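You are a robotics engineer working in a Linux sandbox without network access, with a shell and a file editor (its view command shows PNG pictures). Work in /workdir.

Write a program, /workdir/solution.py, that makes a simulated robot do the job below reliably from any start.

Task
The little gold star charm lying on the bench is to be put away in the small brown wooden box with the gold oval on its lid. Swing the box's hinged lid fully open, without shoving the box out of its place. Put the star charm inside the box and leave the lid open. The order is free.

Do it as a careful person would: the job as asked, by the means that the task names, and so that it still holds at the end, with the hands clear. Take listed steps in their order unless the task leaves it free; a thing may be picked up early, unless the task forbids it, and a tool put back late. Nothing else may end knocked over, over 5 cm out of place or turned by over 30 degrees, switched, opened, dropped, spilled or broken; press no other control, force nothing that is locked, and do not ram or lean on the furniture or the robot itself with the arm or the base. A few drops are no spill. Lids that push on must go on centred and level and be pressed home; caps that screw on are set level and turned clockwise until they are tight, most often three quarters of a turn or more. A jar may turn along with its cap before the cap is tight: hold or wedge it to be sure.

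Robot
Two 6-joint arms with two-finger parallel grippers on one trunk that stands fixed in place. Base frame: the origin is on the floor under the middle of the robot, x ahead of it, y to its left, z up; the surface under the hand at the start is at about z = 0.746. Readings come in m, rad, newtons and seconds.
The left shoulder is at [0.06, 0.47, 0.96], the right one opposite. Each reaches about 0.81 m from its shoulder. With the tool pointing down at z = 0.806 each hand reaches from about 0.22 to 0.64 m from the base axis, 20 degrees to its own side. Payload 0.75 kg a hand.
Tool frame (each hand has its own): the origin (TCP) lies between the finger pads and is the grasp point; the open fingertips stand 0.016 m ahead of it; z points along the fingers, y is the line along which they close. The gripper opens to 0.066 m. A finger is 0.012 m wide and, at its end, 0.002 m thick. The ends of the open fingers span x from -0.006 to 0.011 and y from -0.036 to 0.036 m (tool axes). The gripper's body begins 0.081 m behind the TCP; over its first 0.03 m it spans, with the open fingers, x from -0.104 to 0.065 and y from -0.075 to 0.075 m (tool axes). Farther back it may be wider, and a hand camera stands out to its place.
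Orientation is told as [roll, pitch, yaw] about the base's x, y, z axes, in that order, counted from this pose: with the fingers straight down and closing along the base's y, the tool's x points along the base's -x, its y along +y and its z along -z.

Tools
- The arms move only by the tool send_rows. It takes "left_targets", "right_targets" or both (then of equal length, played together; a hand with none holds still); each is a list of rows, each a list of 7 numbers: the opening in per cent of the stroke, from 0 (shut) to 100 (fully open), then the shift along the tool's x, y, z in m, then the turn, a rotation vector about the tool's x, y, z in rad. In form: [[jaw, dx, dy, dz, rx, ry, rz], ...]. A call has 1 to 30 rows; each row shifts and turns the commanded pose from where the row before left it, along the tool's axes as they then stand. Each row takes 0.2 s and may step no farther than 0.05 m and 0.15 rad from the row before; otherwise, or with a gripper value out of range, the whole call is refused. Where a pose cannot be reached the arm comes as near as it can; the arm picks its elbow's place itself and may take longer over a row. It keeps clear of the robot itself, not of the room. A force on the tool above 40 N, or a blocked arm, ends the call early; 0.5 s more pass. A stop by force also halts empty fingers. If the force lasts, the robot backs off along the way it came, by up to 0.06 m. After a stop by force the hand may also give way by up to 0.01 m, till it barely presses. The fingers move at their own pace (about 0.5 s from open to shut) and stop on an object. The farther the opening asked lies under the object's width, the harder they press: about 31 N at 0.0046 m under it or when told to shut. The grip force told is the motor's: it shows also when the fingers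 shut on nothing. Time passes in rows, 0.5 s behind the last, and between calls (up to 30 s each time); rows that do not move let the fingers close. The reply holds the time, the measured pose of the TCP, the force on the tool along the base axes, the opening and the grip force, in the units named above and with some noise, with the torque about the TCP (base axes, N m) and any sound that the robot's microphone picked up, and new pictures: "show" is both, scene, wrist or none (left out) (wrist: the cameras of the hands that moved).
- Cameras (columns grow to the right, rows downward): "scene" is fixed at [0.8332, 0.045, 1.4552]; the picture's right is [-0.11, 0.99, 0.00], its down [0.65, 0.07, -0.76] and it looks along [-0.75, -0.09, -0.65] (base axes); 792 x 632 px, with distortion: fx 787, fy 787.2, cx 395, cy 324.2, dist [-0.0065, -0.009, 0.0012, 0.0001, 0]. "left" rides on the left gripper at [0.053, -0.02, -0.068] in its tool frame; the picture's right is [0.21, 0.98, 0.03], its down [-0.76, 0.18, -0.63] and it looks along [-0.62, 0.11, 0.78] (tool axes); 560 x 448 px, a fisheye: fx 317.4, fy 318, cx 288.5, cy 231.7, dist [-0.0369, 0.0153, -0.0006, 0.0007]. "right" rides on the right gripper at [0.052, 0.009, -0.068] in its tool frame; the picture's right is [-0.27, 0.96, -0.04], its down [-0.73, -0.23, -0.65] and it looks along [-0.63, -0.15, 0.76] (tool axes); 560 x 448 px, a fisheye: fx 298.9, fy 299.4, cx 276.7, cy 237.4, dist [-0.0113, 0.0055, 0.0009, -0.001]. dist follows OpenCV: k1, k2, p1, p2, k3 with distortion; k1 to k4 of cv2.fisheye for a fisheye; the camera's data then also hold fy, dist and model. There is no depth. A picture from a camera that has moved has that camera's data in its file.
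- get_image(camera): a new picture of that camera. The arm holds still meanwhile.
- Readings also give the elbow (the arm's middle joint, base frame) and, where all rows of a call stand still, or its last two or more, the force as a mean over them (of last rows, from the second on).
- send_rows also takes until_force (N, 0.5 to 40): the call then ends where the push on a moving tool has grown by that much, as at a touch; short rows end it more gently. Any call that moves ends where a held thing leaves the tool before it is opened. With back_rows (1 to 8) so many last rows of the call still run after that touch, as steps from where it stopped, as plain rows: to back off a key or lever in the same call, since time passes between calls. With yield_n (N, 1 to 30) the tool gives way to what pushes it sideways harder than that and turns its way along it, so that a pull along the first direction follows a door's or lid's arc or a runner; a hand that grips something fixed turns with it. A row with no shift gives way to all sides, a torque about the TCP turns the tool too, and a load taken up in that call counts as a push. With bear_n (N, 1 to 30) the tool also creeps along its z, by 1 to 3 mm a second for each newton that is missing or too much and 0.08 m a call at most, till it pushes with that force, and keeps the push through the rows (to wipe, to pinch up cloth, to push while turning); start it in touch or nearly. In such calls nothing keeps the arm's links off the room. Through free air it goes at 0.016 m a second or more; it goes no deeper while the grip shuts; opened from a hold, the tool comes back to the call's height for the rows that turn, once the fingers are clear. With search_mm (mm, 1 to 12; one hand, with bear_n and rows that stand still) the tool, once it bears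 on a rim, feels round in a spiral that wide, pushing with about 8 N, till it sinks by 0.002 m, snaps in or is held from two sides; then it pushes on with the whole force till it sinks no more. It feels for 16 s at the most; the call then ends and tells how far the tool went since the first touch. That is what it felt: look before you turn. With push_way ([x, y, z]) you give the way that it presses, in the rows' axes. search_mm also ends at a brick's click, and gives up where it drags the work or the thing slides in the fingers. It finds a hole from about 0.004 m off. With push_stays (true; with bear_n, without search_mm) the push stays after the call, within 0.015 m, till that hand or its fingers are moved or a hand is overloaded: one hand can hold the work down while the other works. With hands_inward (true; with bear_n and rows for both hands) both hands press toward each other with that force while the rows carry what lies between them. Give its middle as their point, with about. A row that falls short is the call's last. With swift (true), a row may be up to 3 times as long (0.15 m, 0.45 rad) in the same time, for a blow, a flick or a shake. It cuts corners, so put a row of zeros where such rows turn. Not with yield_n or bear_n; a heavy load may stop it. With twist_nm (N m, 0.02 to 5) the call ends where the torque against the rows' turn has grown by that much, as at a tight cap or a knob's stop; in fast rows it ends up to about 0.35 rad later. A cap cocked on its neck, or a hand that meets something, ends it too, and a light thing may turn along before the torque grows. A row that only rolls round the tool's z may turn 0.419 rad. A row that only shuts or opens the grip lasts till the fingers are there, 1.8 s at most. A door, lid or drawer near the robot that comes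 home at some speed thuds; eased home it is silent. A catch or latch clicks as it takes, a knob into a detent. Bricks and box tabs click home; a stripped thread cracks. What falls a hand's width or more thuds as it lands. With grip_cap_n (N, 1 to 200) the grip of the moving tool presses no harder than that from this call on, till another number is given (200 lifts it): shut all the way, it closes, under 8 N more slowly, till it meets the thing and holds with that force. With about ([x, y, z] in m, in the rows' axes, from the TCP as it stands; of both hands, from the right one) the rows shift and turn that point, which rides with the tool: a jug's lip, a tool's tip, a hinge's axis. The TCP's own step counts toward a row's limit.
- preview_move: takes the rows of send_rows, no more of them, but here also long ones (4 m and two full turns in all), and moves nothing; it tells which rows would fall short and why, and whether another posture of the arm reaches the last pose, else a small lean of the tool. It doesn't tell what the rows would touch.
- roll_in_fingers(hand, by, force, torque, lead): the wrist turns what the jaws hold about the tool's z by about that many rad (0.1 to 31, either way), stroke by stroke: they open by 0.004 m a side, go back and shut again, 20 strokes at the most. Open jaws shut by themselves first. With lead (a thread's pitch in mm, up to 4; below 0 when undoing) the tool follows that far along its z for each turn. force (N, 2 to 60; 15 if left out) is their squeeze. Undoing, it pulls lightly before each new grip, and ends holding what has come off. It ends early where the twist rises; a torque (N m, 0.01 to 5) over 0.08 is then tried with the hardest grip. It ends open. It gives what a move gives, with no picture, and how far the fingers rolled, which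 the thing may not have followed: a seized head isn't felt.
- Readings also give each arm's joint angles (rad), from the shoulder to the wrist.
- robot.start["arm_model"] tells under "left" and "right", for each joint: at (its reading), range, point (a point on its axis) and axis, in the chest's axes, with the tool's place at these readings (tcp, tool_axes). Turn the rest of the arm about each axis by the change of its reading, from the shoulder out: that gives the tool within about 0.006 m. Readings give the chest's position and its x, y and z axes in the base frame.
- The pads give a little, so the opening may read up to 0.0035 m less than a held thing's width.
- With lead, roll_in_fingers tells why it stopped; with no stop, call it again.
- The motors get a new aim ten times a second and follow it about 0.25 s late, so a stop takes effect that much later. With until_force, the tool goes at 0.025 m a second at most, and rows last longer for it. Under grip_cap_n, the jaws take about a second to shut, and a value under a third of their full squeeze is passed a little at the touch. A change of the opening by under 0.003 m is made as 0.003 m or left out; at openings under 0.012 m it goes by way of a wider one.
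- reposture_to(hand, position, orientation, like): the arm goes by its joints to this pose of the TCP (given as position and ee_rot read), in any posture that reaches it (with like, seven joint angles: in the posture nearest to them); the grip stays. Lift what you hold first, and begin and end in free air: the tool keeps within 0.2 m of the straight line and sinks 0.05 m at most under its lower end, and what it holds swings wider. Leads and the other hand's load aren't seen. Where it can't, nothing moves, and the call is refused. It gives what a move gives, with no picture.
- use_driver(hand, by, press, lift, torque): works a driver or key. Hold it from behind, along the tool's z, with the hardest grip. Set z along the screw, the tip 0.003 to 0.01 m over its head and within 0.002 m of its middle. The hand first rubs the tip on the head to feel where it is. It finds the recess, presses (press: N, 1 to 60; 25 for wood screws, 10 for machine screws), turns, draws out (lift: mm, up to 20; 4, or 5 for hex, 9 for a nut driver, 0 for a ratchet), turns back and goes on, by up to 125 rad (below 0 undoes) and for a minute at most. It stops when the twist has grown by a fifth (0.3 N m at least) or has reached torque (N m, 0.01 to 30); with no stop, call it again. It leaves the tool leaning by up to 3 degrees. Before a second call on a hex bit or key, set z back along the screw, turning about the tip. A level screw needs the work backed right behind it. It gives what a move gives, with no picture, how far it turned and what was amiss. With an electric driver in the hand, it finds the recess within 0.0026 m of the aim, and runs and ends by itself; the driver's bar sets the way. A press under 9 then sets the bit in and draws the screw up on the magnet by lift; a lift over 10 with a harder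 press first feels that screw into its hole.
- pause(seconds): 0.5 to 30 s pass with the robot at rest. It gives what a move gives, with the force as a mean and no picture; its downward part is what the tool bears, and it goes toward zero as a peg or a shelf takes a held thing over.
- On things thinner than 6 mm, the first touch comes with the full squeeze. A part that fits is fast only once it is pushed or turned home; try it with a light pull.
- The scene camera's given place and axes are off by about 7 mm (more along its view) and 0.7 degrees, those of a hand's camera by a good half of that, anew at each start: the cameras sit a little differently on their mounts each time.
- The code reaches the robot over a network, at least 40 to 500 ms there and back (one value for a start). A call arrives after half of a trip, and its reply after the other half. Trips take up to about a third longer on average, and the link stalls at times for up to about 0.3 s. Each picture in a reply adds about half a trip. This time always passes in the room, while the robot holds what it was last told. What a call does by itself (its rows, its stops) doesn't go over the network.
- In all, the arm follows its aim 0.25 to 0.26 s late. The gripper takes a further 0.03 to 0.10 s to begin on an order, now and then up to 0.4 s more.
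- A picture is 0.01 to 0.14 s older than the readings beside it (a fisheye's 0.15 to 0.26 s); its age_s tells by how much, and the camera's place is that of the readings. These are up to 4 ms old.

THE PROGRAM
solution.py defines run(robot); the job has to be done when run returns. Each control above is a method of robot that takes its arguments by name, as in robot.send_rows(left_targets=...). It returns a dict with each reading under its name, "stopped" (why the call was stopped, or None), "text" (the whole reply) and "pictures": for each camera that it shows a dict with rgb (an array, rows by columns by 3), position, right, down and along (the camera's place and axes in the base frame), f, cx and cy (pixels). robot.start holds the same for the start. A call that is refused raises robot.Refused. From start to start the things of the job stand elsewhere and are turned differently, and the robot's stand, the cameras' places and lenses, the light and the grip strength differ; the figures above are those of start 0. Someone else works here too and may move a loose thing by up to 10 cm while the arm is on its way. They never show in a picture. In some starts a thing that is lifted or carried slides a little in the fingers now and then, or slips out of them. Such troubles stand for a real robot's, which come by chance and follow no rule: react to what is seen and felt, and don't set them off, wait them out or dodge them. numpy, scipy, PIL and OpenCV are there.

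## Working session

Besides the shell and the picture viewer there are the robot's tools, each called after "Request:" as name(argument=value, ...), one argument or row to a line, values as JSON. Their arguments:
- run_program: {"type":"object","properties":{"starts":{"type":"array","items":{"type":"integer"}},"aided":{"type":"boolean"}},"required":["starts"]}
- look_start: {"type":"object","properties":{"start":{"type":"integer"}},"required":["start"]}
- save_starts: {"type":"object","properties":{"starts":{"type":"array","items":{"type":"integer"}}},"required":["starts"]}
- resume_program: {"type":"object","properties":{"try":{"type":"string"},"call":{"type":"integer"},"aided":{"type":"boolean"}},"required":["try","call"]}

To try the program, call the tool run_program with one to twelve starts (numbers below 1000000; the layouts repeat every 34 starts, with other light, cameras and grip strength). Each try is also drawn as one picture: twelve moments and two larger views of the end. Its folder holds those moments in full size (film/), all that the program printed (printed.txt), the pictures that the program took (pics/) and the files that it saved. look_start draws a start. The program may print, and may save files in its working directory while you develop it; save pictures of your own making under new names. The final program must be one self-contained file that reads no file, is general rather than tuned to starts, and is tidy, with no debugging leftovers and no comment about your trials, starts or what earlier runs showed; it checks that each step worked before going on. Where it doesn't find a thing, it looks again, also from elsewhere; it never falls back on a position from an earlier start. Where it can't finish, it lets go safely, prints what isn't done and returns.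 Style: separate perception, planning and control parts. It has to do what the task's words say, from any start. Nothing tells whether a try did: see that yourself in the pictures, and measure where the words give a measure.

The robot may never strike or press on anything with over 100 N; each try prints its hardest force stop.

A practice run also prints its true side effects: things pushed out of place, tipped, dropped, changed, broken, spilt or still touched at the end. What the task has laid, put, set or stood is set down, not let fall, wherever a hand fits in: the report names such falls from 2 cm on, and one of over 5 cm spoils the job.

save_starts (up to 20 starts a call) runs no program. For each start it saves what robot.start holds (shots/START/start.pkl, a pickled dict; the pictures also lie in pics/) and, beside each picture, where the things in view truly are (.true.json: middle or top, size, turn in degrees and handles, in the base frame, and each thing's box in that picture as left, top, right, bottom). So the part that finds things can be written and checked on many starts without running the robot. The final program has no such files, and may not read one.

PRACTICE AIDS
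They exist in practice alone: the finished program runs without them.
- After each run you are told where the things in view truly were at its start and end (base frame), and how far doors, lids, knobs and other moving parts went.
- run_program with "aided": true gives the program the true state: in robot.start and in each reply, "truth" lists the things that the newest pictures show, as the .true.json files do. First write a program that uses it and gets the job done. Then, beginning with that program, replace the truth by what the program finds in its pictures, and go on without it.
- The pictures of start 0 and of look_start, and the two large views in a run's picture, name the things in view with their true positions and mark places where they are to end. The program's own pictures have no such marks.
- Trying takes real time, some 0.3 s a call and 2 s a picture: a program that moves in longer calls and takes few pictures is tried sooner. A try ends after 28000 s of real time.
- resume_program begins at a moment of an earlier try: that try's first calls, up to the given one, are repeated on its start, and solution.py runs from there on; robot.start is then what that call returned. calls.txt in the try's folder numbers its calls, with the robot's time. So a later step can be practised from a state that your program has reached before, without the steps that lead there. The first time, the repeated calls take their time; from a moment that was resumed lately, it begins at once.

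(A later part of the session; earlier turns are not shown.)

```bash
cd /workdir && ls src dev && wc -l src/* && cat src/00_head.py src/10_picture.py src/11_fingers.py
```

```text
dev:
a1.py
arm1.py
build.sh
cal.py
cam0.py
col.py
crops.py
dims.py
e1.py
e2.py
e3.py
e4.py
e5.py
e6.py
e7.py
e8.py
exp_base.py
fitfinger.py
kin0.py
lib.py
montage.py
p1.py
plat.py
show.sh
stiff.py
t1.py
t2.py
tips.py
util.py
wrap.py

src:
00_head.py
10_picture.py
11_fingers.py
12_box.py
14_track.py
20_kin.py
21_plan.py
30_arm.py
   97 src/00_head.py
  156 src/10_picture.py
   60 src/11_fingers.py
  220 src/12_box.py
   41 src/14_track.py
  119 src/20_kin.py
  179 src/21_plan.py
  124 src/30_arm.py
  996 total
"""Open the wooden box's lid and put the gold star charm inside.

Perception fits models of the box, the star and the fingers to the pictures.
Planning picks the hand and the tool poses that reach and keep clear.
Control moves the soft arms there by eye and checks each step.
"""
import copy
import itertools
from dataclasses import dataclass, replace

import cv2
import numpy as np
from scipy.optimize import least_squares
from scipy.spatial.transform import Rotation

UP = np.array([0.0, 0.0, 1.0])
HANDS = ("left", "right")


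def other_hand(hand):
    return HANDS[1 - HANDS.index(hand)]


# ================================================================== geometry

def unit(v):
    v = np.asarray(v, float)
    return v / (np.linalg.norm(v, axis=-1, keepdims=True) + 1e-12)


def turn(rotvec):
    return Rotation.from_rotvec(rotvec).as_matrix()


def rotvec_of(matrix):
    return Rotation.from_matrix(matrix).as_rotvec()


def heading(yaw):
    return np.array([np.cos(yaw), np.sin(yaw), 0.0])


def level(v):
    return np.asarray(v) * [1.0, 1.0, 0.0]


@dataclass(frozen=True)
class Pose:
    """A frame: its origin and its axes (the columns)."""
    origin: np.ndarray
    axes: np.ndarray

    def to_world(self, points):
        return np.asarray(points) @ self.axes.T + self.origin

    def to_local(self, points):
        return (np.asarray(points) - self.origin) @ self.axes

    def inverse(self):
        return Pose(-self.origin @ self.axes, self.axes.T)

    def shifted(self, shift):
        return Pose(self.origin + shift, self.axes)

    def nudged(self, step):
        """Shifted by step[:3] and turned about its own origin by step[3:6]."""
        return Pose(self.origin + step[:3], turn(step[3:6]) @ self.axes)

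    def __matmul__(self, other):
        return Pose(self.to_world(other.origin), self.axes @ other.axes)


@dataclass(frozen=True)
class Block:
    """A cuboid, given by its lowest and highest corner in a frame."""
    pose: Pose
    low: np.ndarray
    high: np.ndarray

    def corners(self):
        return self.pose.to_world(list(itertools.product(*zip(self.low, self.high))))

    def distance(self, points):
        """How far the points lie outside; below zero inside."""
        local = self.pose.to_local(points)
        beyond = np.maximum(self.low - local, local - self.high)
        return np.linalg.norm(np.maximum(beyond, 0), axis=-1) + np.minimum(beyond.max(-1), 0)

    def entry(self, eye, points):
        """Where the lines from the eye (0) through the points (1) enter; inf if they miss."""
        start = self.pose.to_local(eye)
        way = self.pose.to_local(points) - start + 1e-12
        a, b = (self.low - start) / way, (self.high - start) / way
        near, far = np.minimum(a, b).max(-1), np.maximum(a, b).min(-1)
        return np.where((near < far) & (far > 0), near, np.inf)


# ================================================================ perception

BENCH_Z = 0.75  # rough height of the bench; the hand cameras measure the true one
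BENCH_LOW, BENCH_HIGH = np.array([0.17, -0.45]), np.array([0.60, 0.45])  # the part searched


class Picture:
    """A picture with its camera and its colour maps (relative to the bench's colour)."""

    def __init__(self, data):
        axes = Rotation.from_matrix(np.column_stack([data["right"], data["down"], data["along"]]))
        self.pose = Pose(np.array(data["position"], float), axes.as_matrix())
        self.focal = np.array([data["f"], data.get("fy", data["f"])])
        self.centre = np.array([data["cx"], data["cy"]])
        self.fisheye = data.get("model") == "fisheye"
        self.dist = np.array(data.get("dist", np.zeros(5)), float)
        self.size = np.array(data["rgb"].shape[1::-1])
        self.hidden = np.zeros(data["rgb"].shape[:2], np.float32)

        raw = cv2.GaussianBlur(np.asarray(data["rgb"], np.float32), (0, 0), 0.8)
        self.glare = float((raw.min(2) > 250).mean())
        self.rgb = raw / self._bench_colour(raw)
        self.light = self.rgb.mean(2)
        log = np.log(self.rgb + 0.06)
        self.yellow = log[..., 1] - log[..., 2]
        self.red = log[..., 0] - log[..., 1]
        clipped_red = np.log(255 / (raw[..., 2] + 1)) - np.log(255 / (self._bench_colour(raw)[2] + 1))
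        self.red = np.where(raw[..., 0] > 252, np.maximum(self.red, np.minimum(clipped_red, 0.3)), self.red)
        self.red = self.red.astype(np.float32)

    def _bench_colour(self, raw):
        grid = np.stack(np.meshgrid(np.arange(0.24, 0.52, 0.008), np.arange(-0.4, 0.4, 0.008), BENCH_Z), -1)
        pixels = self.project(grid.reshape(-1, 3))
        pixels = pixels[self.inside(pixels)].astype(int)
        colours = raw[pixels[:, 1], pixels[:, 0]] if len(pixels) > 30 else raw[::8, ::8].reshape(-1, 3)
        darkest = colours.min(1)
        return np.median(colours[darkest >= 0.75 * np.percentile(darkest, 92)], axis=0) + 1e-3

    def seen_from(self, pose):
        """The same picture, with the camera taken to stand at this pose."""
        other = copy.copy(self)
        other.pose = pose
        return other

    def _distort(self, x, y):
        if self.fisheye:
            r2 = x * x + y * y
            gain = 1 + r2 * np.polyval(self.dist[3::-1], r2)
            return np.stack([x * gain, y * gain], -1)
        k1, k2, p1, p2, k3 = self.dist
        r2 = np.minimum(x * x + y * y, 1.0)
        gain = 1 + r2 * (k1 + r2 * (k2 + r2 * k3))
        return np.stack([x * gain + 2 * p1 * x * y + p2 * (r2 + 2 * x * x),
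                         y * gain + 2 * p2 * x * y + p1 * (r2 + 2 * y * y)], -1)

    def project(self, points):
        x, y, z = np.moveaxis(self.pose.to_local(points), -1, 0)
        if self.fisheye:
            r = np.hypot(x, y) + 1e-12
            scale = np.arctan2(r, z) / r
        else:
            scale = 1 / np.maximum(z, 1e-3)
        return self._distort(x * scale, y * scale) * self.focal + self.centre

    def ray(self, pixel):
        wanted = (np.asarray(pixel, float) - self.centre) / self.focal
        xy = wanted.copy()
        for _ in range(8):
            xy += wanted - self._distort(*xy)
        r = np.linalg.norm(xy) + 1e-12
        way = np.r_[xy * np.sin(r) / r, np.cos(r)] if self.fisheye else np.r_[xy, 1.0]
        return self.pose.axes @ unit(way)

    def on_level(self, pixel, z):
        """The point at height z that shows at this pixel."""
        ray = self.ray(pixel)
        return self.pose.origin + ray * (z - self.pose.origin[2]) / min(ray[2], -1e-3)

    def pixels_per_metre(self, point):
        return self.focal[0] / np.linalg.norm(point - self.pose.origin)

    def inside(self, pixels):
        ok = ((pixels >= 3) & (pixels <= self.size - 4)).all(-1)
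        if self.fisheye:
            ok &= np.linalg.norm(pixels - self.centre, axis=-1) < 0.52 * self.size[0]
        return ok

    def shows(self, pixels):
        return self.inside(pixels) & (sample(self.hidden, pixels) < 0.5)


def sample(image, pixels):
    """Interpolated values of an image at an array of pixels."""
    grid = np.asarray(pixels, np.float32).reshape(-1, pixels.shape[-2], 2)
    values = cv2.remap(image, grid, None, cv2.INTER_LINEAR, borderMode=cv2.BORDER_REPLICATE)
    return values.reshape(pixels.shape[:-1] + image.shape[2:])


@dataclass
class Edges:
    """Points on a model's edges, each with the edge's direction, its outer side and its kind."""
    points: np.ndarray
    along: np.ndarray
    outward: np.ndarray
    kinds: np.ndarray

    def __getitem__(self, keep):
        return Edges(self.points[keep], self.along[keep], self.outward[keep], self.kinds[keep])

    @staticmethod
    def of(points, along, outward, kind):
        return Edges(points, np.broadcast_to(along, points.shape), np.broadcast_to(outward, points.shape),
                     np.full(len(points), kind))

    @staticmethod
    def join(parts):
        return Edges(*(np.concatenate([getattr(p, name) for p in parts])
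                       for name in ("points", "along", "outward", "kinds")))

    def in_picture(self, picture):
        """Their pixels and the outward normals there."""
        pixels = picture.project(self.points)
        along = unit(picture.project(self.points + 1e-4 * self.along) - pixels)
        normals = along[:, ::-1] * [1, -1]
        outward = picture.project(self.points + 1e-4 * self.outward) - pixels
        return pixels, normals * np.sign((normals * outward).sum(1, keepdims=True))


def seek_edges(picture, edges, strength_of, reach):
    """Search across each edge point for the picture's edge.

    Gives the pixels found, the normals, the distances and the strengths (1 and more is a clear edge).
    """
    pixels, normals = edges.in_picture(picture)
    steps = np.linspace(-reach, reach, 41)

    def across(image, offset):
        return sample(image, pixels[:, None] + normals[:, None] * (steps + offset)[None, :, None])

    strength = strength_of(across, edges.kinds)
    best = (strength * np.exp(-0.5 * (steps / reach) ** 2)).argmax(1)
    peak = strength[np.arange(len(best)), best] * (np.abs(steps[best]) < reach)
    return pixels + normals * steps[best][:, None], normals, steps[best], peak


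def robust_fit(misses_of, weights, state, spread, scale):
    """The state that makes the misses (pixels) small, held near zero by its expected spread."""
    for _ in range(4):
        misses = misses_of(state)
        slopes = np.column_stack([(misses_of(state + 1e-3 * step) - misses) / 1e-3 for step in np.diag(spread)])
        w = weights / (1 + (misses / scale) ** 2) ** 2 / scale ** 2 / 4
        state = state - spread * np.linalg.solve(slopes.T @ (slopes * w[:, None]) + np.eye(len(state)),
                                                 slopes.T @ (w * misses) + state / spread)
    return state


# ---- the fingers, in the tool frame; y counts from the pad outward

FINGERTIP = np.array([0.0022, 0.0, 0.016])
FINGER_END = np.array([[0.0072, 0.0021, 0.016], [0.0072, 0.0001, 0.016],
                       [-0.0027, 0.0001, 0.016], [-0.0027, 0.0021, 0.016]])
FINGER_FLARE = np.array([[0.197, 0.437, -1], [0.197, 0.1, -1], [-0.356, 0.1, -1], [-0.356, 0.437, -1]])


def finger_section(width, side, back):
    """The four corners of a finger's cross-section so far behind its end."""
    return (FINGER_END + back * FINGER_FLARE + [0, width / 2, 0]) * [1, side, 1]


def finger_edges(width):
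    parts = []
    for side in (-1, 1):
        end, rear = finger_section(width, side, 0), finger_section(width, side, 0.03)
        for a, b, count, outward in ((rear[0], end[0], 16, [1.0, 0, 0]), (end[1], end[2], 8, [0, -side, 0.0]),
                                     (end[2], rear[2], 16, [0, -side, 0.0])):
            parts.append(Edges.of(a + np.linspace(0.1, 0.9, count)[:, None] * (b - a), unit(b - a), outward, "finger"))
    return Edges.join(parts)


def fit_camera_mount(picture, width):
    """Where a hand camera truly sits, from how it sees the fingers; the picture is in the tool frame.

    Gives the camera's pose and the share of the fingers' outline that agrees with it.
    """
    edges, given = finger_edges(width), picture.pose

    def contrast(shift):
        pixels, normals = edges.in_picture(picture.seen_from(given.shifted(shift)))
        outer, inner = (sample(picture.light, pixels + k * normals) for k in (4, -4))
        return np.mean((outer - inner) / (outer + inner + 0.1))

    def strength_of(across, _):
        return (across(picture.light, 1) - across(picture.light, -1)) / 0.08

    shift = max(itertools.product(np.arange(-0.012, 0.0121, 0.002), repeat=3), key=contrast)
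    state, spread = np.r_[shift, 0, 0, 0], np.array([0.004] * 3 + [0.004] * 3)
    for reach in (8, 5, 3, 2):
        found, normals, _, strength = seek_edges(picture.seen_from(given.nudged(state)), edges, strength_of, reach)

        def misses_of(step):
            return ((picture.seen_from(given.nudged(step)).project(edges.points) - found) * normals).sum(1)

        weights = np.clip(strength, 0, 1)
        state = robust_fit(misses_of, weights, state, spread, 0.45 * reach)
    return given.nudged(state), float(np.mean(weights * (np.abs(misses_of(state)) < 1.0)))


def finger_mask(picture, width):
    """Where the fingers hide the view; the picture is in the tool frame."""
    mask = np.zeros(picture.hidden.shape, np.uint8)
    for side, back in itertools.product((-1, 1), np.arange(0, 0.075, 0.005)):
        corners = np.vstack([finger_section(width, side, back), finger_section(width, side, back + 0.005)])
        cv2.fillConvexPoly(mask, cv2.convexHull(picture.project(corners).astype(np.int32)), 1)
    return cv2.dilate(mask, cv2.getStructuringElement(cv2.MORPH_ELLIPSE, (9, 9))).astype(np.float32)
```

```bash
cd /workdir && cat src/12_box.py src/14_track.py
```

```text
# ---- the box. Its frame stands on the bench under its middle, with x toward the tab.
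#      The lid's frame lies in the hinge.

BODY = np.array([-0.0425, -0.06, 0.0]), np.array([0.0425, 0.06, 0.062])
HINGE = np.array([-0.0425, 0.0, 0.064])
LID = np.array([0.0, -0.0602, -0.002]), np.array([0.0853, 0.0602, 0.0083])
TAB = np.array([0.085, -0.007, 0.0]), np.array([0.095, 0.007, 0.004])
CRANK = np.array([0.056, 0.015, 0.026]), np.array([0.076, 0.023, 0.034])
OVAL = np.array([0.0225, 0.036])
DOT = np.array([0.0062, 0.0066])
ROUNDING = {"body": 0.0006, "lid": 0.0033, "tab": 0.001}
FULLY_OPEN = np.radians(100)


@dataclass(frozen=True)
class Box:
    pose: Pose
    angle: float  # of the lid
    score: float = 0.0  # share of the model's edges that the picture bore out

    @property
    def front(self):
        return self.pose.axes[:, 0]

    @property
    def side(self):
        return self.pose.axes[:, 1]

    @property
    def lid(self):
        return self.pose @ Pose(HINGE, turn([0, -self.angle, 0]))

    @property
    def yaw(self):
        return np.arctan2(self.front[1], self.front[0])

    def blocks(self):
        lid = self.lid
        return {"body": Block(self.pose, *BODY), "lid": Block(lid, *LID), "tab": Block(lid, *TAB)}

    def nudged(self, step):
        return Box(self.pose.nudged(step), self.angle + step[6])


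def outline_edges(block, eye, rounding, spacing, kind):
    """Points on the outline of a cuboid with rounded edges."""
    low, high = block.low + rounding, block.high - rounding
    local_eye = block.pose.to_local(eye)
    facing = np.array([local_eye < low, local_eye > high])
    parts = []
    for k, a, b in itertools.product(range(3), (0, 1), (0, 1)):
        i, j = (k + 1) % 3, (k + 2) % 3
        if facing[a, i] == facing[b, j]:
            continue
        count = max(1, int((high[k] - low[k]) / spacing))
        points = np.empty((count, 3))
        points[:, i], points[:, j] = (low, high)[a][i], (low, high)[b][j]
        points[:, k] = low[k] + (high[k] - low[k]) * (np.arange(count) + 0.5) / count
        outward = unit(np.cross(np.eye(3)[k], points[0] - local_eye))
        outward *= np.sign(outward @ (points[0] - (low + high) / 2))
        parts.append(Edges.of(block.pose.to_world(points + rounding * outward), block.pose.axes[:, k],
                              block.pose.axes @ outward, kind))
    return Edges.join(parts)


def inlay_edges(lid, radii, count, kind):
    """Points on a gold ellipse in the middle of the lid's top."""
    t = np.arange(count) * 2 * np.pi / count
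    outward = np.column_stack([radii[0] * np.cos(t), radii[1] * np.sin(t), 0 * t])
    along = np.column_stack([-radii[0] * np.sin(t), radii[1] * np.cos(t), 0 * t])
    middle = [(LID[0][0] + LID[1][0]) / 2, 0, LID[1][2]]
    return Edges.of(lid.to_world(outward + middle), unit(along) @ lid.axes.T, unit(outward) @ lid.axes.T, kind)


def box_edges(picture, box):
    """The edges of the box that this picture should show."""
    eye, blocks, lid = picture.pose.origin, box.blocks(), box.lid
    parts = []
    for name, block in blocks.items():
        edges = outline_edges(block, eye, ROUNDING[name], 0.002 if name == "tab" else 0.004, name)
        beside = edges.points + 0.002 * edges.outward
        keep = np.ones(len(beside), bool)
        for other in blocks.keys() - {name}:
            keep &= blocks[other].entry(eye, beside) > (1.02 if name == "tab" else 1e3)
        parts.append(edges[keep])
    if unit(lid.to_local(eye) - LID[1] * [0.5, 0, 1])[2] > 0.25:
        parts += [inlay_edges(lid, OVAL, 48, "oval"), inlay_edges(lid, DOT, 12, "dot")]
    edges = Edges.join(parts)
    return edges[picture.shows(picture.project(edges.points))]


def box_edge_strength(picture, box):
    """How to tell the box's edges: wood against the rest, gold lines on wood, the tab's rim."""
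    green = np.ascontiguousarray(picture.rgb[..., 1:].mean(2))
    line = max(2.0, 0.0015 * picture.pixels_per_metre(box.lid.origin))

    def strength_of(across, kinds):
        contrast = np.linalg.norm(across(picture.rgb, 1) - across(picture.rgb, -1), axis=-1)
        sharp = np.sqrt(contrast / 0.05)
        wood = np.clip((across(picture.red, -2.5) - across(picture.red, 2.5)) / 0.08, 0, 1)
        oval = (across(green, 0) - np.maximum(across(green, -line), across(green, line))) / 0.03
        dot = (across(green, -1) - across(green, 1)) / 0.04
        kinds = kinds[:, None]
        return np.select([kinds == "oval", kinds == "dot", kinds == "tab"], [oval, dot, sharp], wood * sharp)

    return strength_of


def fit_box(picture, guess, spread, reaches=(12, 8, 5, 3, 2.5)):
    """Pull a guess of the box onto the picture's edges."""
    state = np.zeros(7)
    strength_of = box_edge_strength(picture, guess)
    for reach in reaches:
        box = guess.nudged(state)
        edges = box_edges(picture, box)
        if len(edges.points) < 25:
            return replace(guess, score=0.0)
        found, normals, _, strength = seek_edges(picture, edges, strength_of, reach)
        on_body = (edges.kinds == "body")[:, None]
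        local = np.where(on_body, box.pose.to_local(edges.points), box.lid.to_local(edges.points))

        def misses_of(step):
            moved = guess.nudged(step)
            points = np.where(on_body, moved.pose.to_world(local), moved.lid.to_world(local))
            return ((picture.project(points) - found) * normals).sum(1)

        weights = np.clip(strength, 0, 1)
        state = robust_fit(misses_of, weights, state, spread, 0.45 * reach)
    score = (weights * np.exp(-0.5 * (misses_of(state) / 1.2) ** 2)).sum() / (len(weights) + 10)
    box = guess.nudged(state)
    return replace(box, score=float(score + min(0.0, box.angle + 0.03)))


def wood_map(picture, shrink):
    """A small map: +1 on wood, -1 on other things, 0 where the dark robot may hide the box."""
    wood = np.clip((picture.red - 0.11) / 0.05, -1, 1)
    wood[((picture.light < 0.33) & (wood < 0.5)) | (picture.hidden > 0.5)] = 0
    return cv2.resize(wood, None, fx=1 / shrink, fy=1 / shrink, interpolation=cv2.INTER_AREA)


def slide_onto_wood(picture, wood, shrink, box, slack):
    """Move a guess across the view, by up to slack (m), to where its silhouette covers most wood."""
    middle = box.pose.to_world([0, 0, 0.05])
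    room = int(min(slack * picture.pixels_per_metre(middle), 150) / shrink) + 1
    shape = np.zeros((wood.shape[0] + 2 * room, wood.shape[1] + 2 * room), np.uint8)
    for name in ("body", "lid"):
        corners = box.blocks()[name].corners()
        pixels = picture.project((corners[:, None] + corners[None]).reshape(-1, 3) / 2)
        cv2.fillConvexPoly(shape, cv2.convexHull((16 * (pixels / shrink + room - 0.4)).astype(np.int32)), 1, shift=4)
    x, y, w, h = cv2.boundingRect(shape)
    if w == 0:
        return -np.inf, box
    window = np.pad(wood, 2 * room)[y:y + h + 2 * room, x:x + w + 2 * room]
    cover = cv2.matchTemplate(window, shape[y:y + h, x:x + w].astype(np.float32), cv2.TM_CCORR)
    _, best, _, place = cv2.minMaxLoc(cover)
    pixel = picture.project(middle) + (np.array(place) - room) * shrink
    moved = picture.pose.origin + picture.ray(pixel) * np.linalg.norm(middle - picture.pose.origin)
    if abs(moved[2] - middle[2]) > 0.01 and picture.ray(pixel)[2] < -0.6:
        moved = picture.on_level(pixel, middle[2])
    return best, replace(box, pose=box.pose.shifted(moved - middle))


def best_box(picture, guesses, slack, spread, tries):
    """The best fit from the first guess and from those whose silhouettes suit the picture most."""
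    shrink = 4 if picture.fisheye else 2
    wood = wood_map(picture, shrink)
    slid = sorted((slide_onto_wood(picture, wood, shrink, g, slack) for g in guesses), key=lambda s: -s[0])
    fits = [fit_box(picture, box, spread) for box in guesses[:1] + [box for _, box in slid[:tries]]]
    return max(fits, key=lambda box: box.score, default=None)


def brass_evidence(picture, box):
    """How clearly the tab and the crank's shaft stand out where this guess has them."""
    blocks = box.blocks()
    evidence = 0.0
    for frame, middle, aside in ((box.lid, [0.0915, 0, 0.004], 0.015), (box.pose, [0.066, 0.019, 0.03], 0.012)):
        points = frame.to_world(np.array(middle) + np.outer([0, -aside, aside], [0, 1, 0]))
        pixels = picture.project(points)
        covered = min(blocks[name].entry(picture.pose.origin, points[:1])[0] for name in ("body", "lid")) < 1
        if picture.shows(pixels).all() and not covered:
            gold, left, right = sample(picture.yellow - picture.red, pixels)
            evidence += np.clip(gold - max(left, right), -0.1, 0.4)
    return evidence


def right_way_round(picture, box, spread):
    """A shut box has the same outline from both sides: choose the side that has the tab."""
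    if box.angle > 0.35:
        return box
    turned = Box(box.pose @ upright(np.zeros(3), np.pi), 0.0)
    return max((box, fit_box(picture, turned, spread)), key=lambda b: b.score + brass_evidence(picture, b))


def box_spread(tilt, lid=0.25):
    """How far off a guess may be, given the doubt (rad) about the camera's tilt and the lid's angle."""
    return np.array([0.03, 0.03, 0.015, tilt, tilt, 0.2, lid])


def upright(origin, yaw):
    return Pose(np.asarray(origin, float), turn(yaw * UP))


def on_bench(point):
    return bool((point[:2] > BENCH_LOW).all() and (point[:2] < BENCH_HIGH).all())


def find_box(picture, spread, angles):
    """Search the whole picture for the box, with its lid near one of these angles."""
    mask = cv2.morphologyEx((picture.red > 0.12).astype(np.uint8), cv2.MORPH_OPEN, np.ones((5, 5), np.uint8))
    _, _, stats, middles = cv2.connectedComponentsWithStats(mask)
    guesses = []
    for area, pixel in zip(stats[1:, cv2.CC_STAT_AREA], middles[1:]):
        middle = picture.on_level(pixel, BENCH_Z + 0.04)
        if on_bench(middle) and area > 0.003 * picture.pixels_per_metre(middle) ** 2:
            guesses += [Box(upright(middle - 0.04 * UP, yaw), angle)
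                        for yaw in np.radians(np.arange(0, 360, 12)) for angle in angles]
    box = best_box(picture, guesses, 0.04, spread, 16)
    return right_way_round(picture, box, spread) if box and box.score > 0.4 else None


# ---- keeping track

ZERO_SPREAD = [0.025, 0.015, 0.015, 0.07, 0.04, 0.04]  # how far each joint may stand from its reading


class BoxTracker:
    """A Kalman filter over the box's place and the joints' true zeros, fed by the hand cameras."""

    def __init__(self, models, box):
        self.models = models
        self.box = replace(box, pose=upright(box.pose.origin, box.yaw))
        self.covariance = np.diag(np.r_[ZERO_SPREAD, ZERO_SPREAD, 0.012, 0.012, 0.01, 0.015] ** 2)
        self.calibrated = set()

    def update(self, hand, joints, seen):
        model, first = self.models[hand], 6 * HANDS.index(hand)
        middle = Pose(seen.pose.to_local(seen.lid.to_world(LID[1] * [0.5, 0, 1])), np.eye(3))
        in_hand = model.pose_at(joints).inverse() @ seen.pose @ middle
        place, drift = self.box.pose, [0.002, 0.002, 0.0005, 0.015]
        allowed = 1.0 if hand in self.calibrated else 4.0
        if (np.linalg.norm(level(seen.pose.origin - place.origin)) > 0.012 * allowed
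                or seen.front @ self.box.front < np.cos(0.08 * allowed)):
            place, drift = upright(level(seen.pose.origin) + place.origin * UP, seen.yaw), [0.1, 0.1, 0.0005, 0.5]
        self.covariance += np.diag(np.r_[np.full(12, 0.0015), drift] ** 2)
        whitening = np.linalg.inv(np.linalg.cholesky(self.covariance))

        def place_after(step):
            return place.nudged(np.r_[step[12:15], 0, 0, step[15]])

        def misses(step):
            by_hand, by_box = model.pose_at(joints + step[first:first + 6]) @ in_hand, place_after(step) @ middle
            return np.r_[whitening @ step, (by_hand.origin - by_box.origin) / 0.0004,
                         rotvec_of(by_hand.axes @ by_box.axes.T) / 0.01]

        fit = least_squares(misses, np.zeros(16), method="lm")
        self.covariance = np.linalg.inv(fit.jac.T @ fit.jac)
        model.zeros = model.zeros + fit.x[first:first + 6]
        self.box = replace(seen, pose=place_after(fit.x))
        self.calibrated.add(hand)
```

```bash
cd /workdir && cat src/20_kin.py src/21_plan.py
```

```text
# ================================================================== planning
# A hand's pose is that of its fingertips: the tool's axes, set midway between the fingers' ends.

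TIP_IN_TOOL = Pose(FINGERTIP, np.eye(3))
STROKE = 0.066
HAND_PARTS = [([-0.038, -0.077, -0.125], [0.038, 0.077, -0.079]),  # the fingers' rail
              ([-0.107, -0.023, -0.145], [-0.030, 0.023, -0.084]),  # the housing on its back
              ([-0.035, -0.035, -0.230], [0.035, 0.035, -0.125])]   # the wrist
LINK_RADIUS = 0.04


def tool_axes(camera_side, pointing):
    """Tool axes whose z points this way and whose x, the camera's side, is nearest to that way."""
    z = unit(pointing)
    y = unit(np.cross(z, camera_side))
    return np.column_stack([np.cross(y, z), y, z])


def backed_off(pose, distance):
    return pose.shifted(-distance * pose.axes[:, 2])


def between(a, b, step=0.02, angle_step=0.1):
    """Poses along the straight way from a to b, without a."""
    spin = rotvec_of(b.axes @ a.axes.T)
    count = int(max(np.linalg.norm(b.origin - a.origin) / step, np.linalg.norm(spin) / angle_step)) + 1
    return [a.nudged(np.r_[b.origin - a.origin, spin] * k / count) for k in range(1, count + 1)]


def skin(low, high, spacing=0.02):
    """Points on the faces of a cuboid."""
    grid = np.array(list(itertools.product(*(np.linspace(a, b, int((b - a) / spacing) + 2)
                                             for a, b in zip(low, high)))))
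    return grid[(np.isclose(grid, low) | np.isclose(grid, high)).any(1)]


class ArmModel:
    """An arm's kinematics and shape, and how far each joint truly stands from where it is read.

    Joints: the waist's heading, the upper arm's lean, the elbow's bend, the wrist's roll, pitch and roll.
    """

    def __init__(self, start, hand, camera):
        told = start["arm_model"][hand]
        shoulder, elbow, wrist = np.array(told["point"])[[1, 3, 5]]
        self.hand = hand
        self.shoulder = np.array(start["chest position"]) + shoulder
        self.upper, self.fore = np.linalg.norm(elbow - shoulder), np.linalg.norm(wrist - elbow)
        self.wrist_to_tip = FINGERTIP + UP * np.linalg.norm(told["tcp"] - wrist)
        self.most_pitch, self.most_roll = np.array(told["range"])[5:, 1]
        self.zeros = np.zeros(6)
        self.parts = HAND_PARTS + [([0.03, camera[1] - 0.018, -0.11], camera + [0.015, 0.018, 0.013])]
        self.bulk = np.vstack([skin(*part) for part in self.parts]) - FINGERTIP
        self.finger = np.vstack([finger_section(0, 1, back) for back in np.arange(0, 0.096, 0.005)]) - FINGERTIP

    def elbow(self, joints):
        return self.shoulder + self.upper * (np.sin(joints[1]) * heading(joints[0]) + np.cos(joints[1]) * UP)

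    def forward(self, joints):
        forearm = Rotation.from_euler("ZY", [joints[0], joints[1] + joints[2]]).as_matrix()
        axes = forearm @ Rotation.from_euler("ZYZ", joints[3:]).as_matrix()
        return Pose(self.elbow(joints) + self.fore * forearm[:, 2] + axes @ self.wrist_to_tip, axes)

    def inverse(self, pose):
        """Beyond reach, the elbow's bend comes out as zero."""
        x, y, z = pose.to_world(-self.wrist_to_tip) - self.shoulder
        a, b = self.upper, self.fore
        bend = np.arccos(np.clip((x * x + y * y + z * z - a * a - b * b) / (2 * a * b), -1, 1))
        lean = np.arctan2(np.hypot(x, y), z) - np.arctan2(b * np.sin(bend), a + b * np.cos(bend))
        waist = np.arctan2(y, x)
        wrist = Rotation.from_euler("ZY", [waist, lean + bend]).as_matrix().T @ pose.axes
        return np.array([waist, lean, bend, np.arctan2(wrist[1, 2], wrist[0, 2]),
                         np.arccos(np.clip(wrist[2, 2], -1, 1)), np.arctan2(wrist[2, 1], -wrist[2, 0])])

    def pose_at(self, joints):
        """The true pose at these readings of the joints."""
        return self.forward(joints + self.zeros)

    def joints_for(self, pose):
        return self.inverse(pose) - self.zeros

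    def leeway(self, joints):
        """How far (rad) the arm is from being stretched, from a straight wrist and from its stops."""
        _, _, bend, twist, pitch, roll = joints
        return np.array([bend - 0.15, 2.6 - bend, 1.9 - abs(twist), pitch - 0.15,
                         self.most_pitch - pitch, self.most_roll - abs(roll)])

    def strain(self, pose):
        """A cost that grows as the leeway shrinks; inf where too little is left for corrections."""
        leeway = self.leeway(self.joints_for(pose))
        return np.inf if leeway.min() < 0.17 else float(((0.25 / leeway) ** 2).sum())

    def hand_points(self, width):
        finger = self.finger + [0, width / 2, 0]
        return np.vstack([finger, finger * [1, -1, 1], self.bulk])

    def clearance(self, pose, width, obstacles):
        """The least room around the arm, less what a point is uncertain by so far from the fingertips."""
        local = self.hand_points(width)
        links = np.linspace(pose.to_world(-self.wrist_to_tip), self.elbow(self.inverse(pose)), 12)
        points = np.vstack([pose.to_world(local), links])
        margins = np.r_[0.09 * (np.linalg.norm(local[:, [0, 2]], axis=1) - 0.035),
                        np.full(len(links), LINK_RADIUS + 0.02)]
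        return float(min((obstacle.distance(points) - margins).min() for obstacle in obstacles))

    def blocks(self, pose, width):
        """The arm as an obstacle to the other one."""
        tool = pose @ TIP_IN_TOOL.inverse()
        blocks = [Block(tool, *map(np.array, part)) for part in self.parts]
        for back in (0.0, 0.032, 0.064):
            corners = np.vstack([finger_section(width, side, back + k) for side in (-1, 1) for k in (0, 0.032)])
            blocks.append(Block(tool, corners.min(0), corners.max(0)))
        elbow = self.elbow(self.inverse(pose))
        for end in (self.shoulder, pose.to_world(-self.wrist_to_tip)):
            frame = Pose(elbow, tool_axes(UP + level(elbow - end), end - elbow))
            blocks.append(Block(frame, np.full(3, -LINK_RADIUS), LINK_RADIUS + UP * np.linalg.norm(end - elbow)))
        return blocks


# ---- what is in the way

WORLD = Pose(np.zeros(3), np.eye(3))
PLATFORM = Block(WORLD, np.array([-0.3, -0.62, 0.7]), np.array([0.19, 0.62, 0.838]))  # the robot's own
CRANK_SWEEP = np.array([0.04, -0.024, 0.006]), np.array([0.078, 0.024, 0.04])
WALL, FLOOR = 0.005, 0.03
FIGURE = np.array([-0.013, -0.015, FLOOR]), np.array([0.013, 0.015, 0.057])  # stands in the box's middle


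def surroundings(box):
    bench = Block(WORLD, np.array([0.15, -2, 0]), np.array([2, 2, box.pose.origin[2]]))
    return [bench, PLATFORM]


def obstacles_with(box):
    blocks = box.blocks()
    return surroundings(box) + [blocks["body"], blocks["lid"], Block(box.pose, *CRANK_SWEEP)]


def crowding(clearance, wanted):
    return np.inf if clearance < 0 else 3 * max(0.0, 1 - clearance / wanted) ** 2


def cramping(model, pose, width, box):
    """A cost for coming near the bench or the platform, or low over the bench's back, where other things stand."""
    x, _, z = (pose.to_world(model.bulk) - box.pose.origin[2] * UP).T
    lowness = np.clip((x - 0.38) / 0.08, 0, 1) * np.clip((0.15 - z) / 0.06, 0, None) ** 2
    return 3 * lowness.max() + crowding(model.clearance(pose, width, surroundings(box)), 0.02)


def cheapest(options, rough_cost, extra_cost):
    """The option whose two costs add up least, and that sum; the extra one is slow to work out."""
    best, least = None, np.inf
    for cost, option in sorted(((rough_cost(o), o) for o in options), key=lambda pair: pair[0]):
        if cost >= least:
            break
        cost += extra_cost(option)
        if cost < least:
            best, least = option, cost
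    return best, least


def leaning_axes(leans, headings=12, rolls=8):
    """Tool axes that point down with these leans, all around and rolled every way."""
    for lean in leans:
        for way, roll in itertools.product(range(headings if lean else 1), range(rolls)):
            yield (turn(lean * heading(2 * np.pi * way / headings))
                   @ tool_axes(heading(2 * np.pi * roll / rolls), -UP))


def lean_of(pose):
    return float(np.arccos(np.clip(-pose.axes[2, 2], -1, 1)))


# ---- ways through the air

def rest_pose(model):
    side = np.sign(model.shoulder[1])
    return Pose(np.array([0.37, 0.44 * side, BENCH_Z + 0.29]), tool_axes([-1, 0, 0], -UP))


def plan_view(model, target, distance, obstacles):
    """A pose whose fingers point at the target from this far, so that the camera sees it between them."""
    poses = (backed_off(Pose(target, axes), distance) for axes in leaning_axes((0, 0.2, 0.4, 0.6, 0.8)))
    return cheapest(poses, lambda pose: model.strain(pose) + 3 * lean_of(pose) ** 2 + 0.2 * pose.axes[0, 0],
                    lambda pose: crowding(model.clearance(pose, STROKE, obstacles) - 0.01, 0.03))[0]


def plan_route(model, start, goal, width, obstacles):
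    """Joint angles that lead from one pose to another, arching over what is in the way; None if none do."""
    a, b = model.joints_for(start), model.joints_for(goal)
    share = np.linspace(0, 1, int(np.abs(b - a).max() / 0.08) + 10)[1:, None]
    wanted = min(0.03, *(model.clearance(pose, width, obstacles) - 0.003 for pose in (start, goal)))
    best, most = None, min(wanted, 0.0) - 0.002
    for arch in (0, 0.08, 0.16, 0.28, 0.42):
        way = a + share * (b - a) + arch * np.sqrt(np.abs(np.sin(np.pi * share))) * [0, -1, 0, 0, 0.3, 0]
        clearance = min(model.clearance(model.pose_at(joints), width, obstacles) for joints in way)
        if clearance >= wanted:
            return way
        if clearance > most:
            best, most = way, clearance
    return best


# ---- the lid

PINCH = np.array([0.0915, 0.0, 0.002])  # in the lid's frame
TAB_OPENING = 0.036
APPROACH = 0.04
UNLATCHED = np.radians(7)
UNLATCH_LEAD = 0.04


@dataclass(frozen=True)
class Stroke:
    """A pinch on the tab's two sides, with which the hand turns along with the lid for a stretch."""
    hand: str
    camera_side: int  # 1: the camera is on the box's front side
    slant: float      # the hand's lean along the hinge ...
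    lean: float       # ... and toward the box's front, as it takes the tab
    begin: float      # the lid's angles
    end: float

    def pose(self, box, angle, lead=0.0):
        """The hand's pose at this angle of the lid, turned ahead of it by the lead."""
        axes = turn([0, self.begin - angle - lead, 0]) @ turn([self.slant, 0, 0]) @ turn([0, self.lean, 0])
        axes = box.pose.axes @ axes @ tool_axes([self.camera_side, 0, 0], -UP)
        return Pose(replace(box, angle=angle).lid.to_world(PINCH) + axes @ [0.001 * self.camera_side, 0, 0.003], axes)

    def awkwardness(self):
        """Slanted jaws hold worse, and fingers square to the lid may graze its front edge."""
        return 25 * self.slant ** 2 + 12 * max(0.0, 0.5 - self.lean - self.begin) ** 2 + 0.5 * (self.camera_side < 0)


def strokes(hands, begin, ends):
    leans = [lean for lean in np.arange(-0.3, 1.06, 0.125) if 0.15 < lean + begin < 2.2]
    for hand, side, slant, lean, end in itertools.product(hands, (1, -1), (0, -0.15, 0.15, -0.3, 0.3), leans, ends):
        yield Stroke(hand, side, slant, lean, begin, end)


def plan_stroke(models, box, poses):
    """The next stroke toward the lid's stop: a long one, by a hand that has little to turn from its pose."""
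    way = FULLY_OPEN + 0.01 - box.angle

    def stages(stroke):
        on_arc = [stroke.pose(box, angle) for angle in np.linspace(stroke.begin, stroke.end, 4)]
        return on_arc + [backed_off(on_arc[0], APPROACH), backed_off(on_arc[-1], APPROACH)]

    def effort(stroke):
        to_turn = np.linalg.norm(rotvec_of(poses[stroke.hand].axes.T @ stroke.pose(box, box.angle).axes))
        return (max(models[stroke.hand].strain(pose) + lean_of(pose) ** 2 for pose in stages(stroke))
                + stroke.awkwardness() + 0.7 * way / (stroke.end - stroke.begin) + 0.1 * to_turn)

    def tightness(stroke):
        return max(cramping(models[stroke.hand], pose, TAB_OPENING, box) for pose in stages(stroke))

    return cheapest(strokes(models, box.angle, box.angle + way / np.array([1, 2, 3, 5])), effort, tightness)[0]


@dataclass(frozen=True)
class Hold:
    """Shut fingertips set on the lid just in front of the hinge, where pressing holds the box but not the lid."""
    hand: str
    along: float
    axes: np.ndarray

    def pose(self, box):
        corners = (np.vstack([finger_section(0, side, 0) for side in (-1, 1)]) - FINGERTIP) @ self.axes.T
        lowest = np.average(corners, axis=0, weights=np.exp(-corners[:, 2] / 0.0005))
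        return Pose(box.lid.to_world([0.008, self.along, LID[1][2]]) - lowest, self.axes)


def plan_unlatch(models, box):
    """A short stroke for one hand and a hold for the other, clear of each other; None if there are none."""
    def cost_of(hand, poses, width):
        cost = max(models[hand].strain(pose) for pose in poses + [backed_off(poses[0], APPROACH)])
        return cost if np.isinf(cost) else cost + cramping(models[hand], poses[0], width, box)

    pairs = []
    for lifter, holder in (HANDS, HANDS[::-1]):
        lifts, holds = [], []
        for stroke in strokes([lifter], 0.0, [UNLATCHED]):
            poses = [stroke.pose(box, 0.0), stroke.pose(box, UNLATCHED, UNLATCH_LEAD)]
            cost = cost_of(lifter, poses, TAB_OPENING) + stroke.awkwardness()
            lifts.append((cost, stroke, models[lifter].blocks(poses[1], TAB_OPENING)))
        for along, axes in itertools.product((-0.02, 0, 0.02), leaning_axes((0, 0.2, 0.4, 0.6, 0.8, 1.0))):
            hold = Hold(holder, along, axes)
            pose = hold.pose(box)
            holds.append((cost_of(holder, [pose], 0) + 2 * lean_of(pose) ** 2 + 20 * abs(along), hold, pose))
        pairs += itertools.product(*([o for o in options if np.isfinite(o[0])] for options in (lifts, holds)))

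    def closeness(pair):
        (_, _, blocks), (_, hold, pose) = pair
        return crowding(models[hold.hand].clearance(pose, 0, blocks), 0.025)

    pair, _ = cheapest(pairs, lambda pair: pair[0][0] + pair[1][0], closeness)
    return pair and (pair[0][1], pair[1][1])
```

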